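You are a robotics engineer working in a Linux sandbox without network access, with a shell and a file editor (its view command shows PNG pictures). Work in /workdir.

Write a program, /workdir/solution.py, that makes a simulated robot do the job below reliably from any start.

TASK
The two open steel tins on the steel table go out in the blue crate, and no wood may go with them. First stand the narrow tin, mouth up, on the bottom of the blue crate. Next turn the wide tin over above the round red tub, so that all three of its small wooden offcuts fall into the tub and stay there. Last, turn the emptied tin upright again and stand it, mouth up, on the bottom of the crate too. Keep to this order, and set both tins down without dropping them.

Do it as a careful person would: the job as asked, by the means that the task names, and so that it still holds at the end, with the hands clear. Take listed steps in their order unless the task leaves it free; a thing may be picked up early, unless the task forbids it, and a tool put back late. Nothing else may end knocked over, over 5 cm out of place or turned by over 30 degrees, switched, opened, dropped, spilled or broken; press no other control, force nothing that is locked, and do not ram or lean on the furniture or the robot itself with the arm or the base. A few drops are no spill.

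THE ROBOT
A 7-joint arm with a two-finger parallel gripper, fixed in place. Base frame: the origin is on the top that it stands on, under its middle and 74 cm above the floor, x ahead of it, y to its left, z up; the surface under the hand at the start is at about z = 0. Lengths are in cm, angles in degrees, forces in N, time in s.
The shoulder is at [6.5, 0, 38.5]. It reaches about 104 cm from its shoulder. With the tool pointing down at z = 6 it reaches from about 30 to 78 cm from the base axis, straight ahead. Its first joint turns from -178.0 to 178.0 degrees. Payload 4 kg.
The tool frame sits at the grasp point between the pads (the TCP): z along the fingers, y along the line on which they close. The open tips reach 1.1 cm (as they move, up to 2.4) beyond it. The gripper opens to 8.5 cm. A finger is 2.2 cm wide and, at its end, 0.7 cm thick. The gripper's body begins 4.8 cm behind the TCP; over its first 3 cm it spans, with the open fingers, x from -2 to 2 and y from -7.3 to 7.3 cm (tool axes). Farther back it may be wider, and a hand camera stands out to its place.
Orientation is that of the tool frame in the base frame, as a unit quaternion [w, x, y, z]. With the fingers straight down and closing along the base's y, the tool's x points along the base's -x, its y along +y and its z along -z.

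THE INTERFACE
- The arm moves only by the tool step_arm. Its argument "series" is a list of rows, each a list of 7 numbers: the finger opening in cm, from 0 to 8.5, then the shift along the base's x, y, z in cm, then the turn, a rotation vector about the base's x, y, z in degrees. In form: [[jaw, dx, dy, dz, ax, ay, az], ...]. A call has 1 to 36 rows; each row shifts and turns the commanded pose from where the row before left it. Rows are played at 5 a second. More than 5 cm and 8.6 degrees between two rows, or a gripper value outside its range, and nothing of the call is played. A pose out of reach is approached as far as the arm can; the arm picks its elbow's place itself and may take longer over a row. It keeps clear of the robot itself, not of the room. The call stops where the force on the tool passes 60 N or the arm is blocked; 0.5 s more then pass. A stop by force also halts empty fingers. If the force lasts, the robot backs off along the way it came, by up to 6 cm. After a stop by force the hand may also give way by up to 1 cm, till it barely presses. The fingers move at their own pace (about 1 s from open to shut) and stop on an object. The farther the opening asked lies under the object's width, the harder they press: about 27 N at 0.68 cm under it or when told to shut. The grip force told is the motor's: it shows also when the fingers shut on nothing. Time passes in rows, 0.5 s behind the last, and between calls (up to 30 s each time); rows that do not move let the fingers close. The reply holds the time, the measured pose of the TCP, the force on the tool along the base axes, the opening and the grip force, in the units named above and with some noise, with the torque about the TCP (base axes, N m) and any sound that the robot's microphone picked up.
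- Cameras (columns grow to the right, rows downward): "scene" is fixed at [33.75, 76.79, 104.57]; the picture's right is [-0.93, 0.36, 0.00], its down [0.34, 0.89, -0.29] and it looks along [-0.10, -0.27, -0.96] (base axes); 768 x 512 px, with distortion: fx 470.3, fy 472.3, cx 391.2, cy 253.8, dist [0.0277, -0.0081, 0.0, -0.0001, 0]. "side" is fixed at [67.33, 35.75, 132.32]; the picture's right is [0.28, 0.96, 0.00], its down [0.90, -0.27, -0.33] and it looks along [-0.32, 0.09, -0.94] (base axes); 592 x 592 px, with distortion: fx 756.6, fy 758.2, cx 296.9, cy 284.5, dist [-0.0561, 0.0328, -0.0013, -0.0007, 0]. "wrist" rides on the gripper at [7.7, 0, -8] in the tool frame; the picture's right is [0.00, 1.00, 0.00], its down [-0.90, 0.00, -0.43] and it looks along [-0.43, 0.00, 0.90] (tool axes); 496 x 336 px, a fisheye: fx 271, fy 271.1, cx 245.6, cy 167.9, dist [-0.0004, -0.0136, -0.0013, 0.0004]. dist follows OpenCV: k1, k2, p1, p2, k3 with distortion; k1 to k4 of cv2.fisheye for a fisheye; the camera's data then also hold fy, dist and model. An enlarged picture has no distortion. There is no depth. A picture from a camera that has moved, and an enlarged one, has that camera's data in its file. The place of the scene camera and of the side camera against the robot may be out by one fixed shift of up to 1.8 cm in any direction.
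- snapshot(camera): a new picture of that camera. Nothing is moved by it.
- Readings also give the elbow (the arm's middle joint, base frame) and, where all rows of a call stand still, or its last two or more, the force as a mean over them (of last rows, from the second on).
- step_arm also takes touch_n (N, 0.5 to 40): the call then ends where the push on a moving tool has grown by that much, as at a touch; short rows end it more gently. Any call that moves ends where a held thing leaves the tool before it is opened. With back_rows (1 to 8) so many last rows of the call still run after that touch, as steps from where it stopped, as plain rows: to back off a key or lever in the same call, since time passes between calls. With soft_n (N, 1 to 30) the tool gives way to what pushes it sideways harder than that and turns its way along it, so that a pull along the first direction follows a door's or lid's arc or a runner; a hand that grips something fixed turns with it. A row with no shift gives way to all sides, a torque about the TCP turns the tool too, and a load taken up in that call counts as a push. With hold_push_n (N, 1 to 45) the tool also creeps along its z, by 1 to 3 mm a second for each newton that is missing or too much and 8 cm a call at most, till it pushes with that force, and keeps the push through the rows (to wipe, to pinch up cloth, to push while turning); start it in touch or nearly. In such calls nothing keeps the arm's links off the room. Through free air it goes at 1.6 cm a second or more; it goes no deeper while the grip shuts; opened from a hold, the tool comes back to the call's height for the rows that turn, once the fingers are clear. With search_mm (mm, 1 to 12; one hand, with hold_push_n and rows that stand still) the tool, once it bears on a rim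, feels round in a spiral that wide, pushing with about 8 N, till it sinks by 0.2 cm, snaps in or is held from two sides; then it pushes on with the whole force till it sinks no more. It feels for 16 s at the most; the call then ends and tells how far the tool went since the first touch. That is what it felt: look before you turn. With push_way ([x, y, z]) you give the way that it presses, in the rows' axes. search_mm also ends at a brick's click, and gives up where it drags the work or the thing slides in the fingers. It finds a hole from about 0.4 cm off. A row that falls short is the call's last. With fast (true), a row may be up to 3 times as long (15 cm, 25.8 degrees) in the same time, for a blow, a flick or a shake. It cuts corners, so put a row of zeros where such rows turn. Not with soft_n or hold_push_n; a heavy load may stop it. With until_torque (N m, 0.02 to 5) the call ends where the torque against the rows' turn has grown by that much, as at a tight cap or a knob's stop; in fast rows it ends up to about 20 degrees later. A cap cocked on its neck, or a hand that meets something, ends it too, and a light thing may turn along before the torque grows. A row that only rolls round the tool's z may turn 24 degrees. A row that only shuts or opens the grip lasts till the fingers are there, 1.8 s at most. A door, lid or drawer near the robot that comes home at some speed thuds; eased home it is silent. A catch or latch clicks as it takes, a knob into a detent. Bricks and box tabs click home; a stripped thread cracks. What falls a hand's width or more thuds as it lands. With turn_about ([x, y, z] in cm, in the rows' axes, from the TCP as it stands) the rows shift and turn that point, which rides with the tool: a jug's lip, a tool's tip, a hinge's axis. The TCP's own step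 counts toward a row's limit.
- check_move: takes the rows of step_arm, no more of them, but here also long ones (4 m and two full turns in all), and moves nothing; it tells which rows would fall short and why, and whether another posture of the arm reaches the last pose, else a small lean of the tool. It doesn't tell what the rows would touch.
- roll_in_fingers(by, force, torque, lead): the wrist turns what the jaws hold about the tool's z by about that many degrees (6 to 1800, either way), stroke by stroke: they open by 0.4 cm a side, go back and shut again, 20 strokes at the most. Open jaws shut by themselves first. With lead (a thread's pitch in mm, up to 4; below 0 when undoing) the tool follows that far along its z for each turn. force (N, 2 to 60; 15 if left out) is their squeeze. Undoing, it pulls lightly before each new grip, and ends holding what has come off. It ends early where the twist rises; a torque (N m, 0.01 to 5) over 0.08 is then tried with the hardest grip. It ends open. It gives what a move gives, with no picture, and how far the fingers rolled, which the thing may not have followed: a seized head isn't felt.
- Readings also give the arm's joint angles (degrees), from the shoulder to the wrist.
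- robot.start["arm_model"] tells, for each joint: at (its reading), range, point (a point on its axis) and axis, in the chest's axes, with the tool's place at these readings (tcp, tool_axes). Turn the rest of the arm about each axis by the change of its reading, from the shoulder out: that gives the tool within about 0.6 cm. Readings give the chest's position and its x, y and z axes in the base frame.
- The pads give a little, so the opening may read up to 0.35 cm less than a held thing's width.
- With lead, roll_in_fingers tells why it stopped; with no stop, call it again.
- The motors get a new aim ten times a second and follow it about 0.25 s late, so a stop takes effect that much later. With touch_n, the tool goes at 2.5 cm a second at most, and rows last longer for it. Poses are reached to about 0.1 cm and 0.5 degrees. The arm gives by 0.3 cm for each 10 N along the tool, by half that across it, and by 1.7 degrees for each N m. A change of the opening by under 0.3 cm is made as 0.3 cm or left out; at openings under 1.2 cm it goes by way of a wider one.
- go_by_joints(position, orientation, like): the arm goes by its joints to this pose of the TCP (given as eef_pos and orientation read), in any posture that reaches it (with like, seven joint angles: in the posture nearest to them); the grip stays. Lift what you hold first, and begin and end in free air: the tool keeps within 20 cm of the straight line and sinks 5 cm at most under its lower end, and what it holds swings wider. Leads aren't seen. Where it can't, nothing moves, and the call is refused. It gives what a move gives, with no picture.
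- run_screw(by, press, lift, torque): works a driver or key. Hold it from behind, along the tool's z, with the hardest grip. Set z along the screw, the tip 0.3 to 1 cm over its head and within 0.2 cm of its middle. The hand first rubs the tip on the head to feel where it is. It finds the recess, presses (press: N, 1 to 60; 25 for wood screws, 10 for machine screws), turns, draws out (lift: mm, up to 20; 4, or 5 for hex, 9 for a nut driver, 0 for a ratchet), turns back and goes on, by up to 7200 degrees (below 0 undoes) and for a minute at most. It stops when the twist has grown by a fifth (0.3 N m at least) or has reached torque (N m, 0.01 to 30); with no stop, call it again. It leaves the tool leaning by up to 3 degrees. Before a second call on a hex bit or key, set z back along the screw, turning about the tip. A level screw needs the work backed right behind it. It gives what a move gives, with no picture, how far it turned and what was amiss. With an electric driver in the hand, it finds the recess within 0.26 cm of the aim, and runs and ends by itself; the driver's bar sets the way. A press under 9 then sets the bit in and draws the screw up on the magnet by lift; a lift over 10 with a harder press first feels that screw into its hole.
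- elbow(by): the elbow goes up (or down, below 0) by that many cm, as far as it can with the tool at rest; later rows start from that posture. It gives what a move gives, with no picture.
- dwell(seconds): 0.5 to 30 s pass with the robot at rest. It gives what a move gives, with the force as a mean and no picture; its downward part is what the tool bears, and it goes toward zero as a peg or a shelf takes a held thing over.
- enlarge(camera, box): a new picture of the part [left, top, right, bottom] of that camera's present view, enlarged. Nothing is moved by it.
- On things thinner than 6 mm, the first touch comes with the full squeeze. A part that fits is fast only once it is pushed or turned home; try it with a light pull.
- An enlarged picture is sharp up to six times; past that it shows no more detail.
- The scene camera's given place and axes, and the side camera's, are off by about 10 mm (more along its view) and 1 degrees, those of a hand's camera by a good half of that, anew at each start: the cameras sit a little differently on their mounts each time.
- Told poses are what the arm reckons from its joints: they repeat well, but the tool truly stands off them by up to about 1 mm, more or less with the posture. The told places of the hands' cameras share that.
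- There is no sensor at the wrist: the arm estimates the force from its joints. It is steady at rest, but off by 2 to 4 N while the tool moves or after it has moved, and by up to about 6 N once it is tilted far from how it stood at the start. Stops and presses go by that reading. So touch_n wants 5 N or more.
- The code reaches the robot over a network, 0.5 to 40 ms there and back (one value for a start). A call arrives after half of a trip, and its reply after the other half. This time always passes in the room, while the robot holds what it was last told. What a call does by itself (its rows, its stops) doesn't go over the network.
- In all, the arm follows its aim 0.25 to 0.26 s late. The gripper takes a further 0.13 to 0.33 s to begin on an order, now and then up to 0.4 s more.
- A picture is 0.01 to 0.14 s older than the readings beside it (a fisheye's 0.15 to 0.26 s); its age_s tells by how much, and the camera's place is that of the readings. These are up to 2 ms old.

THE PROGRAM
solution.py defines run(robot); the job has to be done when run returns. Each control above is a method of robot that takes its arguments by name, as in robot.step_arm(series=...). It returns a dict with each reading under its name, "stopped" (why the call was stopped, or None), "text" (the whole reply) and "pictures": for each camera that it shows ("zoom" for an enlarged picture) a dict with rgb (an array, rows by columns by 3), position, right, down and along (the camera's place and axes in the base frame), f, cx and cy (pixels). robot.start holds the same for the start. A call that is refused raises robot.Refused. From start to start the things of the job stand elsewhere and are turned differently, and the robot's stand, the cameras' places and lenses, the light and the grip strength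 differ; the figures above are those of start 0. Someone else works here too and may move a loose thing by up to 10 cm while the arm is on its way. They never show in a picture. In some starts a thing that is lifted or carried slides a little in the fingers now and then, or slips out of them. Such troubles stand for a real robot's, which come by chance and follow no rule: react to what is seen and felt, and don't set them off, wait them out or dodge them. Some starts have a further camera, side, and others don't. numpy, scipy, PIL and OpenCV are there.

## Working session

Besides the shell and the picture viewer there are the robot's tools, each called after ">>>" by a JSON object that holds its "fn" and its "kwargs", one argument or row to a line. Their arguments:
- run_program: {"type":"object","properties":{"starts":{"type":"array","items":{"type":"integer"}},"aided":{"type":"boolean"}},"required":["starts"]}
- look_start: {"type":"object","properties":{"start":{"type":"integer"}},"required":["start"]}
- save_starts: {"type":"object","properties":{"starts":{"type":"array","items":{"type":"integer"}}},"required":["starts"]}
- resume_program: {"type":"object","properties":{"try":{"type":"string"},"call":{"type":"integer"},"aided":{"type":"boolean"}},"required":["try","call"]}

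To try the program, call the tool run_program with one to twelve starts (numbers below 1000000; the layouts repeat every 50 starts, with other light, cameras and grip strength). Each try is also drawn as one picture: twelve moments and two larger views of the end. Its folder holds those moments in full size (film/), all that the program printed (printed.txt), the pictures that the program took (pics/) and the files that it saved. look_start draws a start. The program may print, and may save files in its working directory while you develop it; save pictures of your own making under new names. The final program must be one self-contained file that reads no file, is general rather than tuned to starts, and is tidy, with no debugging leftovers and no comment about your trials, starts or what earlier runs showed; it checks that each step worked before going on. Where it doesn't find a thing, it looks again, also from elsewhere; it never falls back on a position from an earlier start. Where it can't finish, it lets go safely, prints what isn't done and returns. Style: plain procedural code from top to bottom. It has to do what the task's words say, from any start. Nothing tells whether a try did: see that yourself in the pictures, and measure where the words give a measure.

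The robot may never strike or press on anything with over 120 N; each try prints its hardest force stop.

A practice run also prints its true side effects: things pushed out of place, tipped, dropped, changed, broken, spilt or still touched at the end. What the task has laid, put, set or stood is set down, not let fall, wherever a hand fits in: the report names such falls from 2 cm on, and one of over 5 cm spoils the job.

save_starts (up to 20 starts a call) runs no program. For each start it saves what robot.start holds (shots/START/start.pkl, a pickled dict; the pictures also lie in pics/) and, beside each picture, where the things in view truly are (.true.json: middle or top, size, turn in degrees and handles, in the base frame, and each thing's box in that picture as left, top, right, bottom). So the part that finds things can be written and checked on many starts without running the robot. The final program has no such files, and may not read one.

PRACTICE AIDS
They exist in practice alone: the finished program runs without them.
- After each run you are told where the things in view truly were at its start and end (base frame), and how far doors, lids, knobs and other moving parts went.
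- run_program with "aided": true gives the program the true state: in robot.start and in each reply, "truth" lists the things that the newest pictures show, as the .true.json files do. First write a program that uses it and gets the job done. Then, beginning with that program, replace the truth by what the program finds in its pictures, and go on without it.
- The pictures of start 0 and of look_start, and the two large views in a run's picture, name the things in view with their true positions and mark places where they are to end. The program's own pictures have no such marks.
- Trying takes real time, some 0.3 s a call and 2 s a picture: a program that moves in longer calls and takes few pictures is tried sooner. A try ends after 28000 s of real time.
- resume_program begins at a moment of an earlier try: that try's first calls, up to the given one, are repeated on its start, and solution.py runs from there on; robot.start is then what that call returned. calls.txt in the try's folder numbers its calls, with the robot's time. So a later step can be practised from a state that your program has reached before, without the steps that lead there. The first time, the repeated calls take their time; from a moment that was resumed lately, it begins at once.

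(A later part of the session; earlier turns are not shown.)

```bash
cd /workdir && cat parts/a_head.py parts/b_plan.py
```

```text
"""Stand the narrow tin in the crate, empty the wide tin into the tub, stand it in the crate too.

Lengths are in cm and angles in degrees, in the robot's base frame.  A pose is a position and a
rotation matrix; a route is an array of each.  All that is known is kept in one dict, `job`.
"""
import itertools

import cv2
import numpy as np
from scipy.optimize import least_squares
from scipy.spatial.transform import Rotation

UP = np.array([0.0, 0.0, 1.0])
NAMES = {"crate": "blue crate", "tub": "red tub", "narrow": "narrow tin", "wide": "wide tin"}
THINGS = tuple(NAMES)
TINS = ("narrow", "wide")
FREE_HAND = {"tin": None, "open": 8.5}

# Sizes of the things.
RADIUS = {"narrow": 3.5, "wide": 5.0, "tub": 6.2}
HEIGHT = {"narrow": 9.0, "wide": 7.5, "tub": 5.1, "crate": 17.0}
CRATE_OUTSIDE = np.array([20.0, 15.0])
CRATE_INSIDE = np.array([18.1, 13.1])
CRATE_FLOOR = 1.2
OFFCUT_AREAS = [1.5, 10.0, 18.0]    # seen from above, a larger patch is one, two or three offcuts
# Key desk, display and conduit of the control panel as boxes (low corner, high corner).  Their
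# frame has its origin under the first green key and its x along the row of keys.
PANEL_BOXES = [((-4.5, -5, -50), (39.5, 15, 10.5)), ((-2, 5, -50), (39.5, 15, 14)),
               ((-4.5, 15, -50), (39.5, 23, 27)), ((6, 16, 0), (17, 36, 300))]
# Its green keys and yellow plates: colour, place in that frame as x + iy, and how far off they may seem.
PANEL_MARKS = [("green", 0, 1.5), ("green", 7, 1.5), ("green", 14, 1.5), ("green", 21, 1.5),
               ("warm", 2.2 + 9.4j, 4.0), ("warm", 30.6 + 9.3j, 4.0)]
PANEL_WEIGHTS = [1.2, 1.0, 1.0, 1.0, 1.0, 0.8]      # the marks nearest to the work area are the likeliest to show
PANEL_MARKS_Z = 9.5
# The robot's own plate, column and camera post.
STAND_BOXES = [((-12, -20, -50), (12.5, 20, 10)), ((1, -5, 0), (11, 5, 44)), ((-9, 11, 0), (-3, 18, 300))]

VIEW_Z = 33.0           # height of the TCP for a look from above
OVERVIEW_Z = 55.0       # and for a look over the whole table
CARRY_Z = 30.0          # height of the TCP at which a held tin clears the crate
AMPLE = 3.0             # slack beyond which a route is no better
LEAST = 0.6             # slack under which a route is not taken


# ---------------------------------------------------------------- geometry

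def spin(angle):
    """Rotation about the vertical."""
    return Rotation.from_rotvec(np.multiply.outer(angle, UP), degrees=True).as_matrix()


def wrap(angle):
    return (angle + 180.0) % 360.0 - 180.0


def bearing(v):
    return np.degrees(np.arctan2(v[..., 1], v[..., 0]))


def rotvec(R):
    return Rotation.from_matrix(R.reshape(-1, 3, 3)).as_rotvec().reshape(R.shape[:-1])


def rotmat(v):
    return Rotation.from_rotvec(v.reshape(-1, 3)).as_matrix().reshape(v.shape + (3,))


def transposed(R):
    return np.swapaxes(R, -1, -2)


def leaning(heading, lean):
    """Tool pointing down, its tips swung by `lean` towards `heading`, the camera on the upper side."""
    return spin(heading) @ rotmat(np.array([0.0, np.radians(-lean), 0.0])) @ np.diag([1.0, -1.0, -1.0])


def heading_of(R):
    return bearing(R[..., 1]) + 90.0


def placed(frame, points):
    """Points of a thing that stands at frame = (x, y, turn), in the base frame."""
    return points @ spin(frame[2]).T + [frame[0], frame[1], 0.0]


def within(frame, points):
    """Points of the base frame, in the frame of a thing that stands at (x, y, turn)."""
    return (points - [frame[0], frame[1], 0.0]) @ spin(frame[2])


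def circle(radius, z, count):
    a = np.arange(count) * 2 * np.pi / count
    return np.column_stack([radius * np.cos(a), radius * np.sin(a), np.full(count, z)])


# ---------------------------------------------------------------- model of the arm

def read_arm(start):
    """The arm's joint points and axes with all joints at zero."""
    model = start["arm_model"]
    chest = np.array(start["chest axes"], float)
    points = np.array(model["point"] + [model["tcp"]]) @ chest + start["chest position"]
    axes = np.array(model["axis"]) @ chest
    axes /= np.linalg.norm(axes, axis=1, keepdims=True)
    tool = (np.array(model["tool_axes"]) @ chest).T
    for j, angle in enumerate(model["at"]):
        R = rotmat(-np.radians(angle) * axes[j])
        points[j + 1:] = (points[j + 1:] - points[j]) @ R.T + points[j]
        axes[j + 1:] = axes[j + 1:] @ R.T
        tool = R @ tool
    length = lambda a, b: np.linalg.norm(points[a] - points[b])
    return {"points": points, "axes": axes, "tool": tool, "range": np.array(model["range"]),
            "skew": np.array([np.cross(np.eye(3), a) for a in axes]),
            "shoulder": np.append(points[0, :2], points[1, 2]),
            "reach": length(1, 3) + length(3, 5), "hand": length(5, 7)}


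def forward(arm, q):
    """Joint points (the last is the TCP), joint axes and tool rotation for rows of joint angles."""
    sin, cos = np.sin(np.radians(q))[..., None, None], np.cos(np.radians(q))[..., None, None]
    turns = np.eye(3) + sin * arm["skew"] + (1 - cos) * (arm["skew"] @ arm["skew"])
    points, axes, R = [np.tile(arm["points"][0], (len(q), 1))], [], np.eye(3)
    for j in range(7):
        R = R @ turns[:, j]
        axes.append(R @ arm["axes"][j])
        points.append(points[j] + R @ (arm["points"][j + 1] - arm["points"][j]))
    return np.stack(points, 1), np.stack(axes, 1), R @ arm["tool"]


def follow(arm, q, P, R):
    """Joint angles and joint points along routes, taken with the least joint motion as the arm does."""
    angles, places = [], []
    points, axes, tool = forward(arm, q)
    for k in range(P.shape[1]):
        J = np.concatenate([np.cross(axes, points[:, 7:] - points[:, :7]) / 100, axes], 2)
        turn = np.cross(transposed(tool), transposed(R[:, k])).sum(1) / 2
        error = np.concatenate([(P[:, k] - points[:, 7]) / 100, turn], 1)
        step = J @ np.linalg.solve(transposed(J) @ J + 2e-5 * np.eye(6), error[..., None])
        q = q + np.degrees(step[..., 0])
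        points, axes, tool = forward(arm, q)
        angles.append(q)
        places.append(points)
    return np.stack(angles, 1), np.stack(places, 1)


def hand_balls(opening):
    """Balls (x, y, z, radius) in the tool frame that cover the hand and its camera."""
    half = opening / 2
    tip = np.sqrt(5.75 ** 2 - (half - 0.57) ** 2) - 3.3
    knuckle = np.array([0, half + 1.7, tip - 4.7, 1.5])
    link = np.array([0, 5.0 + 0.12 * opening, -6.3 - 0.24 * opening, 1.4])
    side = np.array([(0, half + 0.4, tip - 0.9, 1.2), (0, half + 0.4, tip - 2.7, 1.2), knuckle,
                     (knuckle + link) / 2, link, (0, 2.2, -7, 2.2), (5.7, 2.8, -15.3, 2.3)])
    middle = [(0, 0, z, 4.0) for z in (-11.5, -14, -16.5, -19, -21.5, -24)]
    middle += [(0, 0, -27.5, 5.0), (0, 0, -31, 5.8), (-4, 0, -10.2, 2.7), (8.1, 0, -10, 2.6), (5.7, 0, -15.3, 2.3)]
    return np.vstack([side, side * [1, -1, 1, 1], middle])


# ---------------------------------------------------------------- room around the hand

def box_distance(points, low, high):
    d = np.maximum(np.subtract(low, points), np.subtract(points, high))
    outside = np.maximum(d, 0)
    return np.sqrt(np.einsum("...i,...i", outside, outside))


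def free_space(world, points, ignore=()):
    """Distance from points to the nearest known thing."""
    d = np.full(points.shape[:-1], np.inf) if "table" in ignore else points[..., 2].copy()
    if "crate" in world:
        x, y, z = np.moveaxis(np.abs(within(world["crate"], points)), -1, 0)
        inward = np.minimum(CRATE_INSIDE[0] - x, CRATE_INSIDE[1] - y)
        outward = np.hypot(np.maximum(x - CRATE_OUTSIDE[0], 0), np.maximum(y - CRATE_OUTSIDE[1], 0))
        d = np.minimum(d, np.hypot(np.maximum(inward, outward), np.maximum(z - HEIGHT["crate"], 0)))
    for name in RADIUS:
        if name in world and name not in ignore:
            x, y, foot = world[name]
            across = np.hypot(points[..., 0] - x, points[..., 1] - y) - RADIUS[name]
            d = np.minimum(d, np.hypot(np.maximum(across, 0), np.maximum(points[..., 2] - foot - HEIGHT[name], 0)))
    if "panel" in world:
        local = within(world["panel"], points)
        for low, high in PANEL_BOXES:
            d = np.minimum(d, box_distance(local, low, high))
    return d


def tin_edges(grip, margin, count):
    """Points round the mouth and the foot of a gripped tin, in the tool frame."""
    rings = np.vstack([circle(RADIUS[grip["tin"]] + margin, z, count) for z in (0.0, -HEIGHT[grip["tin"]])])
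    return grip["rim"] + rings @ grip["axes"].T


def pose_slack(job, P, R, grip, held):
    """How far poses keep the hand, and the tin if it is held, from things and from the end of reach."""
    arm, world = job["arm"], job["world"]
    balls = hand_balls(grip["open"])
    centres = P[..., None, :] + balls[:, :3] @ transposed(R)
    slack = (free_space(world, centres, [grip["tin"]]) - balls[:, 3]).min(-1)
    if held:
        rings = P[..., None, :] + tin_edges(grip, 0.0, 12) @ transposed(R)
        slack = np.minimum(slack, free_space(world, rings, [grip["tin"], "table"]).min(-1) + 0.5)
    stretch = np.linalg.norm(P - arm["hand"] * R[..., 2] - arm["shoulder"], axis=-1)
    return np.minimum(slack, np.minimum(1.5 * (arm["reach"] - stretch), (stretch - 24) / 2))


def arm_slack(job, q, P, R):
    """How far the joints and the arm's links stay from their limits along routes; also the joint angles."""
    arm = job["arm"]
    angles, points = follow(arm, q, P, R)
    margin = np.minimum(angles - arm["range"][:, 0], arm["range"][:, 1] - angles).min(-1)
    slack = np.minimum(np.minimum(margin, angles[..., 1] + 10) / 5, (points[:, :, 3, 2] - 24) / 4)
    slack = np.minimum(slack, 5 - 2 * np.linalg.norm(points[:, :, 7] - P, axis=-1))
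    for posture in job["shunned"]:
        slack = np.minimum(slack, np.linalg.norm(angles - posture, axis=-1) / 10 - 1)
    elbow, wrist, shoulder = (points[:, ::2, None, j] for j in (3, 5, 1))
    along = np.linspace(0, 1, 5)[:, None]
    links = np.concatenate([elbow + (wrist - elbow) * along, elbow + (shoulder - elbow) * along[1:] * 0.6], 2)
    room = free_space(job["world"], links)
    for low, high in STAND_BOXES:
        room = np.minimum(room, box_distance(links, low, high))
    slack[:, ::2] = np.minimum(slack[:, ::2], room.min(2) - 5.5)
    return slack, angles


def least_slack(slack):
    """The least slack along routes.  A tight spot at the start is forgiven while the route leaves it."""
    first = slack[:, :2].min(1, keepdims=True)
    leaving = (slack > first - 0.3) & (np.arange(slack.shape[1]) < 10)
    return np.where(leaving, AMPLE, slack).min(1)


# ---------------------------------------------------------------- routes

def shares(distance, angle):
    """Fractions that cut a move into steps that one row can make."""
    count = int(max(np.max(distance) / 3.0, np.max(angle) / 6.0)) + 1
    return np.arange(1, count + 1) / count


def straight(P0, R0, P1, R1):
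    """Straight routes between rows of poses."""
    turn = rotvec(R1 @ transposed(R0))
    t = shares(np.linalg.norm(P1 - P0, axis=1), np.degrees(np.linalg.norm(turn, axis=1)))[:, None]
    return P0[:, None] + (P1 - P0)[:, None] * t, rotmat(turn[:, None] * t) @ R0[:, None]


def swing(arm, q, P0, R0, P1, R1):
    """Routes that swing round the base and turn the hand the way that its last joint allows."""
    V0, V1 = P0 - arm["shoulder"], P1 - arm["shoulder"]
    r0, r1 = np.hypot(V0[:, 0], V0[:, 1]), np.hypot(V1[:, 0], V1[:, 1])
    b0, b1, h0, h1 = bearing(V0), bearing(V1), heading_of(R0), heading_of(R1)
    twist = q[:, 4] + q[:, 6]
    turn = b1 - b0 + wrap(h1 - b1) - (twist + wrap(h0 - b0 - twist))
    own0 = spin(-h0) @ R0
    tip = rotvec(spin(-h1) @ R1 @ transposed(own0))
    length = np.linalg.norm([np.radians(b1 - b0) * np.maximum(r0, r1), r1 - r0, (P1 - P0)[:, 2]], axis=0)
    t = shares(length, np.hypot(turn, np.degrees(np.linalg.norm(tip, axis=1))))
    mix = lambda a, b: a[:, None] + (b - a)[:, None] * t
    r, b = mix(r0, r1), np.radians(mix(b0, b1))
    P = np.stack([r * np.cos(b), r * np.sin(b), mix(V0[:, 2], V1[:, 2])], -1) + arm["shoulder"]
    return P, rotmat(np.radians(mix(h0, h0 + turn))[..., None] * UP) @ rotmat(tip[:, None] * t[:, None]) @ own0[:, None]


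def joined(*routes):
    return np.concatenate([r[0] for r in routes], 1), np.concatenate([r[1] for r in routes], 1)


def transfer(arm, q, P0, R0, P1, R1):
    """Routes that rise to the height of their goals and swing across to them."""
    above = np.column_stack([P0[:, :2], np.maximum(P0[:, 2], P1[:, 2])])
    return joined(straight(P0, R0, above, R0), swing(arm, q, above, R0, P1, R1))


def extend(job, plans, goals, grip, held):
    """Extends plans by one more stage and keeps the best few that differ.

    `goals` are alternative routes (P, R, worth) for the stage; each is reached by a transfer.
    """
    GP, GR, worth = goals
    own = np.minimum(pose_slack(job, GP[:, ::-2], GR[:, ::-2], grip, held).min(1), AMPLE)
    usable = [g for g in np.argsort(-(own + worth), kind="stable")[:140] if own[g] > LEAST]
    if not plans or not usable:
        return []
    i, g = (a.ravel() for a in np.meshgrid(np.arange(len(plans)), usable))
    q, P0, R0, slack, merit = (np.array([plan[key] for plan in plans])[i] for key in ("q", "P", "R", "slack", "merit"))
    way = transfer(job["arm"], q, P0, R0, GP[g, 0], GR[g, 0])
    P, R = joined(way, (GP[g, 1:], GR[g, 1:])) if GP.shape[1] > 1 else way
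    along, angles = arm_slack(job, q, P, R)
    steps = way[0].shape[1]
    along[:, :steps] = np.minimum(along[:, :steps], pose_slack(job, *way, grip, held))
    slack = np.minimum(np.minimum(slack, own[g]), least_slack(along))
    merit = merit + worth[g] - np.linalg.norm(np.diff(angles, axis=1), axis=2).sum(1) / 1000
    kept = []
    for n in np.argsort(-(slack + merit)):
        alike = any(np.linalg.norm(angles[n, -1] - plan["q"]) < 30 for plan in kept)
        if slack[n] > LEAST and not alike and len(kept) < 4:
            kept.append({"q": angles[n, -1], "P": P[n, -1], "R": R[n, -1], "slack": slack[n], "merit": merit[n],
                         "stages": plans[i[n]]["stages"] + [(GP[g[n]], GR[g[n]])]})
    return kept


def from_here(job):
    """The plan with no stages yet, in a list."""
    q, (P, R) = np.array(job["reading"]["joint angles"], float), tool_pose(job)
    return [{"q": q, "P": P, "R": R, "slack": AMPLE, "merit": 0.0, "stages": []}]


# ---------------------------------------------------------------- grips and goals

HEADINGS = np.arange(-180.0, 180.0, 12.0)


def make_grip(tin, side, lean):
    """A way to hold a tin: round its outside (side 0), or by its wall on either side of the hand (1, -1).

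    "rim" is the middle of the tin's mouth and "axes" the tin's own frame, both in the tool frame.
    """
    axes = leaning(0.0, lean).T
    grip = {"tin": tin, "side": side, "lean": lean, "axes": axes}
    if side == 0:
        return dict(grip, open=8.5, width=2 * RADIUS[tin], rim=axes @ [0, 0, 2.2])
    depth = 1.4 * (np.cos(np.radians(lean)) - np.sin(np.radians(lean))) - 0.15
    rim = [np.sin(np.radians(lean)), side * (RADIUS[tin] - 0.2), depth]
    return dict(grip, open=0.6 * RADIUS[tin] + 0.3, width=0.7, rim=axes @ rim)


def grips_for(tin):
    """The grips for a tin, the preferred ones first.  The wide tin needs a leaning hand to be poured."""
    if tin == "wide":
        return [[make_grip(tin, side, lean) for side in (1, -1)] for lean in (40, 34, 46, 28)]
    round_it = [[make_grip(tin, 0, lean)] for lean in (15, 25, 5, 35, 45, 52, 58, 64)]
    return round_it + [[make_grip(tin, side, lean) for side in (1, -1)] for lean in (10, 25, 35, 45)]


def upright_poses(grip, foot, heading):
    """Poses of the hand that have the gripped tin upright with its foot at `foot`."""
    R = spin(heading) @ grip["axes"].T
    return foot + UP * HEIGHT[grip["tin"]] - R @ grip["rim"], R


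def descents(P, R):
    """Routes straight down to poses from the carrying height."""
    above = np.column_stack([P[:, :2], np.full(len(P), CARRY_Z)])
    return joined((above[:, None], R[:, None]), straight(above, R, P, R))


def view_goals(target, z, grip, used=()):
    """Poses at height z with the target in the clear part of the hand's picture; headings not yet used are best."""
    leans = [grip["lean"]] if grip["tin"] else [15.0, 30.0, 45.0, 60.0]
    line = [-0.12, 0.0, 0.99] if grip["tin"] else [-0.26, 0.0, 0.97]
    leans, headings = (a.ravel() for a in np.meshgrid(leans, HEADINGS))
    R = np.array([leaning(heading, lean) for heading, lean in zip(headings, leans)])
    camera, line = R @ [7.7, 0.0, -8.0], R @ line
    P = target - camera + line * ((z + camera[:, 2] - target[2]) / line[:, 2])[:, None]
    fresh = np.min([np.abs(wrap(headings - heading)) for heading in used], 0) if used else 0.0
    return P[:, None], R[:, None], np.minimum(fresh, 120) / 80 - leans / 50


def pick_goals(job, grip, headings=HEADINGS):
    return *descents(*upright_poses(grip, job["world"][grip["tin"]], headings)), np.zeros(len(headings))


def pour_route(grip, tilts, slant, twist, start_z):
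    """A route that rolls the tin over, the pinched wall upward and the lowest lip just above a tub at the origin.

    `slant` is how far round the tin the pinch stays from the top when the offcuts slide out, and
    `twist` how far the hand's heading is from its final one at the start.  Also returns by how much
    the route had to be raised there to keep the hand off the tub and the table.
    """
    t = np.radians(tilts)[:, None]
    high = np.radians(np.interp(tilts, [0, 40, 95, 150], [80, 80, slant, 0.6 * slant]))
    rising = np.column_stack([-np.cos(high), -grip["side"] * np.sin(high), np.zeros(len(t))])
    tin = rotmat(np.cross(rising, UP) * t)
    tin = spin(np.interp(tilts, [0, 90], [twist, 0]) - bearing(tin @ grip["axes"][2])) @ tin
    R = tin @ grip["axes"].T
    lip = R @ grip["rim"] - RADIUS["wide"] * np.einsum("kij,kj->ki", tin, rising)
    outward = np.einsum("kij,kj->ki", tin, UP * np.sin(t) - rising * np.cos(t))
    P = outward * np.interp(tilts, [0, 80], [3, -2.5])[:, None] - lip
    P[:, 2] += HEIGHT["tub"] + 1.6 + HEIGHT["wide"] * np.maximum(np.cos(t[:, 0]), 0)
    balls = hand_balls(grip["open"])
    centres = P[:, None] + balls[:, :3] @ transposed(R)
    over_tub = np.hypot(centres[..., 0], centres[..., 1]) < RADIUS["tub"] + balls[:, 3] + 2
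    raised = (balls[:, 3] + 2.6 + HEIGHT["tub"] * over_tub - centres[..., 2]).max(1)
    P[:, 2] += np.maximum.accumulate(np.maximum(raised, 0))
    P[:, 2] = np.maximum(P[:, 2], np.interp(tilts, [0, 45, 90], [start_z, start_z, 10]))
    return P, R, max(raised[np.searchsorted(tilts, 120)], 0)


def pour_goals(job, grip, tilt):
    """Ways to turn the tin over by `tilt` above the tub and upright again."""
    goals = []
    turns = spin(HEADINGS)[:, None]
    for slant, twist, start_z in itertools.product((40, 20, 65), (0, -40, 40), (17.0, CARRY_Z)):
        P, R, raised = pour_route(grip, np.linspace(0, tilt, 31), slant, twist, start_z)
        P, R = np.concatenate([P, P[-2::-1] + UP]), np.concatenate([R, R[-2::-1]])
        worth = (tilt - 150) / 30 - 0.3 * raised - abs(slant - 40) / 100 - abs(twist) / 400 - start_z / 200
        goals.append((job["world"]["tub"] + (turns @ P[..., None])[..., 0], turns @ R, np.full(len(HEADINGS), worth)))
    return [np.concatenate(part) for part in zip(*goals)]


def crate_spots(job, tin):
    """A grid of spots for a tin on the crate's bottom."""
    room = CRATE_INSIDE - RADIUS[tin] - 1.5
    x, y = np.meshgrid(np.linspace(-room[0], room[0], 17), np.linspace(-room[1], room[1], 11))
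    return placed(job["world"]["crate"], np.column_stack([x.ravel(), y.ravel(), np.full(x.size, CRATE_FLOOR)]))


def sparing_spots(job):
    """The spots for the narrow tin that leave the wide tin a good one, or as good as two tins can share."""
    own, wide = (crate_spots(job, tin) for tin in TINS)
    slack = np.min([pose_slack(job, *upright_poses(grip, wide[:, None], HEADINGS), grip, True).max(1)
                    for grip in grips_for("wide")[0]], 0)
    least_apart = RADIUS["narrow"] + RADIUS["wide"] + 0.5
    left = lambda spots: np.minimum(np.linalg.norm(spots[:, None] - wide, axis=2) - least_apart, slack).max(1)
    return own[left(own) > min(np.minimum(left(wide), slack).max(), AMPLE) - 0.3]


def place_goals(job, grip):
    """For each heading a spot on the crate's bottom; the narrow tin keeps away from the middle."""
    narrow = grip["tin"] == "narrow"
    spots = sparing_spots(job) if narrow else crate_spots(job, "wide")
    P, R = upright_poses(grip, spots[:, None], HEADINGS)
    slack = pose_slack(job, P, R, grip, True)
    worth = narrow * np.linalg.norm(spots[:, :2] - job["world"]["crate"][:2], axis=1) / 15
    best = np.argmax(np.minimum(slack, AMPLE) + 0.02 * slack + worth[:, None], 0)
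    return *descents(P[best, np.arange(len(HEADINGS))], R), worth[best]


def plan_carry(job, plans, grip):
    """Extends plans that end with a tin in the hand to the end of that tin's errand."""
    if plans and grip["tin"] == "wide" and not job["poured"]:
        pours = extend(job, plans, pour_goals(job, grip, 150.0), grip, True)
        if not pours or pours[0]["slack"] < 1.5:
            pours += extend(job, plans, pour_goals(job, grip, 137.0), grip, True)
        plans = sorted(pours, key=lambda plan: -plan["slack"] - plan["merit"])[:4]
    return plans and extend(job, plans, place_goals(job, grip), grip, True)


def plan_errand(job, tin):
    """Chooses a grip with which the tin's whole errand can be done; returns it and its plan."""
    best, best_score = None, -np.inf
    for rank, grips in enumerate(grips_for(tin)):
        for grip in grips:
            plans = plan_carry(job, extend(job, from_here(job), pick_goals(job, grip), grip, False), grip)
            score = plans[0]["slack"] + 0.3 * plans[0]["merit"] - 0.05 * rank if plans else -np.inf
            if score > best_score:
                best, best_score = (grip, plans[0]), score
        if best and best[1]["slack"] > 2.0:
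            break
    return best
```

```bash
cd /workdir && cat parts/c_base.py parts/d_see.py
```

```text
# ---------------------------------------------------------------- moving

def tool_pose(job):
    w, x, y, z = job["reading"]["orientation"]
    return np.array(job["reading"]["eef_pos"], float), Rotation.from_quat([x, y, z, w]).as_matrix()


def play(job, P, R, **options):
    """Takes the tool along a route; tells whether it got to the end."""
    for part in np.array_split(np.arange(len(P)), (len(P) - 1) // 32 + 1):
        here = tool_pose(job)
        lead = straight(here[0][None], here[1][None], P[part[:1]], R[part[:1]])
        way, turned = np.vstack([here[0], lead[0][0], P[part[1:]]]), np.vstack([[here[1]], lead[1][0], R[part[1:]]])
        steps = np.hstack([np.diff(way, axis=0), np.degrees(rotvec(turned[1:] @ transposed(turned[:-1])))])
        pieces = np.floor((np.linalg.norm(steps.reshape(-1, 2, 3), axis=2) / [4.5, 8.0]).max(1)) + 1
        steps = np.repeat(steps / pieces[:, None], pieces.astype(int), 0)
        for first in range(0, len(steps), 36):
            rows = [[job["jaw"], *step] for step in steps[first:first + 36].tolist()]
            job["reading"] = job["robot"].step_arm(series=rows, **options)
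            if job["reading"]["stopped"]:
                return False
        if np.linalg.norm(tool_pose(job)[0] - way[-1]) > 1.5:
            return False
    return True


def move(job, P, R, step=3.0, **options):
    """Takes the tool straight to a pose, `step` cm a row at most."""
    P0, R0 = tool_pose(job)
    turn = rotvec(R @ R0.T)
    t = shares(np.linalg.norm(P - P0) * 3.0 / step, np.degrees(np.linalg.norm(turn)))[:, None]
    return play(job, P0 + (P - P0) * t, rotmat(turn * t) @ R0, **options)


def lift(job, z, step=3.0):
    P, R = tool_pose(job)
    return P[2] > z - 0.5 or move(job, np.append(P[:2], z), R, step)


def set_jaw(job, opening):
    job["jaw"] = opening
    job["reading"] = job["robot"].step_arm(series=[[opening, 0, 0, 0, 0, 0, 0]] * 3)


def held_foot(job):
    """Where the foot of the tin in the hand is, if the tin is upright."""
    P, R = tool_pose(job)
    return P + R @ job["grip"]["rim"] - UP * HEIGHT[job["grip"]["tin"]]


def holding(job):
    """Whether the fingers stand on a tin; where they have lost it, they open."""
    grip = job["grip"]
    if grip and abs(job["reading"]["opening"] - grip["width"]) > 0.55:
        job["world"][grip["tin"]] = held_foot(job) * [1, 1, 0]
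        job["grip"] = None
        set_jaw(job, grip["open"])
    return job["grip"] is not None


def unwind(job):
    """Brings the arm into its plain posture, with the empty hand high ahead of it and well clear of things."""
    lift(job, VIEW_Z + 7)
    shoulder = job["arm"]["shoulder"]
    headings = sorted(range(-60, 61, 10), key=lambda heading: abs(heading - bearing(tool_pose(job)[0] - shoulder)))
    for heading, (reach, height) in itertools.product(headings, ((40, 45), (30, 50))):
        P, R = placed([*shoulder[:2], heading], np.array([reach, 0, height])), leaning(heading, 15.0)
        if pose_slack(job, P, R, FREE_HAND, False) > 2 * AMPLE:
            try:
                job["reading"] = job["robot"].go_by_joints(
                    position=P.tolist(), orientation=np.roll(Rotation.from_matrix(R).as_quat(), 1).tolist(),
                    like=[heading, 15, 0, 100, 0, 50, 0])
                return
            except job["robot"].Refused:
                continue


def travel(job, P, R):
    """Takes the tool to a pose the way that plans do: up, then across; tells whether it got there.

    Where the arm gets no farther, it leaves that posture, and later plans shun it.
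    """
    here = from_here(job)[0]
    (way,), (turned,) = transfer(job["arm"], here["q"][None], here["P"][None], here["R"][None], P[None], R[None])
    if play(job, way, turned):
        return True
    if job["grip"] and not holding(job):
        return False
    job["shunned"].append(job["reading"]["joint angles"])
    if job["grip"]:
        P, R = tool_pose(job)
        reached = np.argmin(np.linalg.norm(way - P, axis=1) + 20 * np.linalg.norm(turned - R, axis=(1, 2)))
        play(job, way[reached::-1][:8], turned[reached::-1][:8])
    else:
        unwind(job)
    return False


# ---------------------------------------------------------------- pictures

def project(view, fix, points):
    """Pixels of points; `fix` is the shift and turn of the camera against its told place."""
    axes = view["axes"] @ rotmat(np.radians(fix[3:]))
    x, y, z = np.moveaxis((points - view["position"] - view["axes"] @ fix[:3]) @ axes, -1, 0)
    k, r = view["dist"], np.hypot(x, y) + 1e-9
    angle = np.minimum(np.arctan2(r, z), 1.3)
    if view["model"] == "fisheye":
        scale = angle * np.polyval([k[3], k[2], k[1], k[0], 1], angle ** 2) / r
        u, v = x * scale, y * scale
    else:
        t = np.tan(np.minimum(angle, 0.95))
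        a, b, radial = x * t / r, y * t / r, np.polyval([k[4], k[1], k[0], 1], t * t)
        u = a * radial + 2 * k[2] * a * b + k[3] * (t * t + 2 * a * a)
        v = b * radial + 2 * k[3] * a * b + k[2] * (t * t + 2 * b * b)
    return np.stack([view["cx"] + view["f"] * u, view["cy"] + view["fy"] * v], -1)


def sample(image, pixels):
    """Values of an image at pixels; NaN outside it."""
    flat = pixels.reshape(-1, 2).astype(np.float32)
    padded = np.resize(flat, (len(flat) // 1000 + 1, 1000, 2))
    values = cv2.remap(image, padded, None, cv2.INTER_LINEAR, borderValue=np.nan)
    return values.ravel()[:len(flat)].reshape(pixels.shape[:-1])


def shown(view, measure, points):
    """A colour measure of the picture at points of the room; NaN where they are out of sight."""
    return sample(view[measure], project(view, view["fix"], points))


def robot_bodies(job, camera):
    """The parts of the hand and the arm that a camera can see, each as a cloud of points."""
    P, R = tool_pose(job)
    balls = hand_balls(max(job["reading"]["opening"], 0.0))
    if camera == "wrist":
        balls = balls[balls[:, 2] > -6.9]
    balls = np.column_stack([P + balls[:, :3] @ R.T, balls[:, 3] + 0.15])
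    if camera != "wrist":
        joints = forward(job["arm"], np.array([job["reading"]["joint angles"]], float))[0][0]
        links = np.vstack([np.linspace(joints[a], joints[b], 12) for a, b in ((0, 1), (1, 3), (3, 5))])
        balls = np.vstack([balls + [0, 0, 0, 0.8], np.column_stack([links, np.full(len(links), 5.0)])])
    shell = np.vstack([circle(np.cos(a), np.sin(a), 10) for a in (-1.2, -0.6, 0, 0.6, 1.2)])
    return list(balls[:, None, :3] + balls[:, None, 3:] * shell)


def take_view(job, camera, bodies):
    """A new picture with the colour measures that tell the things apart; NaN where `bodies` are in the way."""
    view = dict(job["robot"].snapshot(camera=camera)["pictures"][camera], camera=camera, fix=job["fix"][camera])
    view["axes"] = np.column_stack([view[key] for key in ("right", "down", "along")])
    rgb = cv2.GaussianBlur(view["rgb"].astype(np.float32), (0, 0), 0.7)
    for body in bodies:
        cv2.fillConvexPoly(rgb, cv2.convexHull(project(view, view["fix"], body).astype(np.int32)), (np.nan,) * 3)
    r, g, b = np.moveaxis(rgb, -1, 0)
    total = r + g + b + 30
    view["red"], view["green"] = (r - np.maximum(g, b)) / total, (g - np.maximum(r, b)) / total
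    view["warm"] = (np.minimum(r, 1.15 * g) - b) / total
    blue = (b - np.maximum(r, 0.9 * g)) / total
    view["blue"] = np.clip(blue, 0.04, 0.2)
    view["mouth"] = -np.log(total) - 12 * np.maximum(blue, 0)       # darker than the table, not blue
    return view


def level_grid(centre, span, step, z):
    """A square grid of points at one height."""
    shifts = np.arange(-int(span / step), int(span / step) + 1) * step
    x, y = np.meshgrid(centre[0] + shifts, centre[1] + shifts)
    return np.stack([x, y, np.full(x.shape, z)], -1)


# ---------------------------------------------------------------- outlines of things

# For each thing: the measure that drops across its outline, and by how much at least.
EDGES = {"narrow": ("mouth", 0.06), "wide": ("mouth", 0.04), "tub": ("red", 0.03), "crate": ("blue", 0.02)}
EDGE_RADIUS = {"narrow": 3.3, "wide": 4.8, "tub": 6.15}


def in_base(name, poses, points):
    """Points of a thing's own frame for rows of its poses: (x, y, turn) of the crate, (x, y, z) of the others."""
    poses = np.asarray(poses)[..., None, :]
    if name == "crate":
        return points @ transposed(spin(poses[..., 0, 2])) + poses * [1, 1, 0]
    return points + poses


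def outline(name, poses, eye):
    """Points on a thing's outline as seen from `eye`, and their outward directions, in its own frame."""
    if name == "crate":
        along = np.linspace(-0.85, 0.85, 14)
        normals = np.repeat([[1.0, 0, 0], [-1, 0, 0], [0, 1, 0], [0, -1, 0]], len(along), 0)
        points = (normals + np.tile(along, 4)[:, None] * np.cross(UP, normals)) * np.append(CRATE_OUTSIDE - 0.2, 0)
        own_eye = (eye - poses * [1, 1, 0])[..., None, :] @ spin(poses[..., 2])
        facing = np.sum((own_eye - points) * normals, -1, keepdims=True) > 0
        return points + UP * np.where(facing, 1.4, HEIGHT[name] - 0.4), normals
    normals = circle(1.0, 0.0, 48)
    if name == "tub":
        normals = normals[normals @ (eye - poses) < RADIUS[name] + 0.2 * eye[2]]
    return normals * EDGE_RADIUS[name] + UP * HEIGHT[name], normals


def trace(view, name, pose, points, normals, width):
    """Where an outline truly runs near its expected place: its points, their pixels and the pixel normals."""
    measure, drop = EDGES[name]
    at, out, ahead = (project(view, view["fix"], in_base(name, pose, points + d))
                      for d in (0, width * normals, 0.1 * np.cross(UP, normals)))
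    across = (ahead - at)[:, ::-1] * [1, -1]
    across /= np.linalg.norm(across, axis=1, keepdims=True) + 1e-9
    reach = np.sum((out - at) * across, 1)
    across *= np.sign(reach)[:, None]
    line = at[:, None] + (np.maximum(np.abs(reach), 2.0)[:, None] * np.linspace(-1, 1, 41))[..., None] * across[:, None]
    inner, outer = sample(view[measure], line - across[:, None]), sample(view[measure], line + across[:, None])
    if name == "crate":     # only its outermost edge counts, not those of its holes
        outer = np.maximum.accumulate(outer[:, ::-1], 1)[:, ::-1]
    fall = inner - outer
    best, each = np.argmax(np.nan_to_num(fall), 1), np.arange(len(points))
    good = np.isfinite(fall).all(1) & (fall[each, best] > drop) & (best % 40 > 0)
    pixels = line[each, best]
    return {"name": name, "view": view, "points": points[good], "pixels": pixels[good], "across": across[good]}


def misfit(sighting, fix, pose):
    """Distances in pixels between a traced outline and the thing at a pose."""
    pixels = project(sighting["view"], fix, in_base(sighting["name"], pose, sighting["points"]))
    return np.sum((pixels - sighting["pixels"]) * sighting["across"], 1)


def free_part(name):
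    """Which of a pose's three numbers are measured."""
    return np.array([1.0, 1.0, 1.0 if name == "crate" else 0.0])


def fit(sightings, pose, free):
    """Fits the free numbers of a thing's pose to its traced outlines."""
    cost = lambda d: np.concatenate([misfit(s, s["view"]["fix"], pose + d * free) for s in sightings] + [0.3 * d])
    return pose + least_squares(cost, np.zeros(3), loss="cauchy").x * free


def refine(view, name, pose, free):
    """Traces a thing's outline in one picture ever more closely and fits its pose to it."""
    for width in (2.0, 1.5) if name == "crate" else (0.5, 0.3):
        sighting = trace(view, name, pose, *outline(name, pose, view["position"]), width)
        pose = fit([sighting], pose, free)
    return dict(sighting, pose=pose)


def ring_scores(view, name, pose, span):
    """For a grid of poses of a round thing: how well its rim shows (up to 1), and what part of it is in sight.

    The score is high where the picture has sharp edges that run along the rim, however faint they are.
    """
    measure, drop = EDGES[name]
    step, radius = 0.2, EDGE_RADIUS[name]
    grid = level_grid(pose, span + radius, step, pose[2] + HEIGHT[name])
    image = shown(view, measure, grid)
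    slope = -(cv2.Sobel(image, -1, 1, 0) + 1j * cv2.Sobel(image, -1, 0, 1)) / 4
    known, slope = np.isfinite(slope), np.nan_to_num(slope)
    size = np.abs(slope)
    weight = size ** 2 / (size ** 2 + drop ** 2 + cv2.blur(size, (7, 7)) ** 2 / 2)
    offset = level_grid([0, 0], radius + 0.5, step, 0) @ [1, 1j, 0]
    ring = np.maximum(1 - np.abs(np.abs(offset) - radius) / step, 0)
    ring /= ring.sum()
    seen = cv2.filter2D(np.float32(known), -1, ring, borderType=cv2.BORDER_CONSTANT)
    score = np.zeros_like(seen)
    for n, wave in itertools.product((1, 2, 3), (np.cos, np.sin)):
        field, kernel = weight * wave(n * np.angle(slope)), ring * wave(n * np.angle(offset))
        score += cv2.filter2D(np.float32(field), -1, kernel, borderType=cv2.BORDER_CONSTANT) / 3
    return (grid - UP * HEIGHT[name]).reshape(-1, 3), (score / np.maximum(seen, 0.6)).ravel(), seen.ravel()


def crate_scores(view, poses, gap):
    """For rows of poses of the crate: how well its outline shows (up to 1), and what part of it is in sight."""
    points, normals = outline("crate", poses, view["position"])
    rim, inner, outer, beyond = (shown(view, "blue", in_base("crate", poses, points + s * normals))
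                                 for s in (-gap / 2, -gap, gap, gap + 1.5))
    drop = np.clip((np.maximum(inner, rim) - np.maximum(outer, np.nan_to_num(beyond))) / 0.07, -1, 1)
    seen = np.isfinite(drop).mean(1)
    return poses, np.nansum(drop, 1) / len(normals) / np.maximum(seen, 0.5), seen


def candidates(view, name, pose, span, turn_span=0.0, count=3):
    """The likeliest places of a thing within `span` of a pose, each fitted to the picture; the best comes first."""
    if name == "crate":
        turns = np.arange(-int(turn_span / 5), int(turn_span / 5) + 1) * 5.0
        poses = np.vstack([level_grid(pose, span, 1.5, pose[2] + turn).reshape(-1, 3) for turn in turns])
        poses, score, seen = crate_scores(view, poses, 1.6)
        score -= 0.003 * np.linalg.norm((poses - pose) * [1, 1, 0.1], axis=1)
    else:
        poses, score, seen = ring_scores(view, name, pose, span)
    found = []
    for _ in range(count):
        best = np.argmax(score)
        if score[best] > 0.2:
            sighting = dict(refine(view, name, poses[best], free_part(name)), score=score[best], seen=seen[best])
            if name == "crate":
                _, (sighting["score"],), (sighting["seen"],) = crate_scores(view, sighting["pose"][None], 0.7)
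            found.append(sighting)
        score[np.linalg.norm((poses - poses[best]) * [1, 1, 0.2], axis=1) < 3] = -1
    return sorted(found, key=lambda sighting: -sighting["score"])


def inside(view, name, pose, measure):
    """A measure's values over the mouth of a tin or of the tub."""
    disc = np.vstack([circle(f * RADIUS[name], HEIGHT[name], int(100 * f)) for f in np.arange(0.05, 0.85, 0.05)])
    values = shown(view, measure, pose + disc)
    return values[np.isfinite(values)]
```

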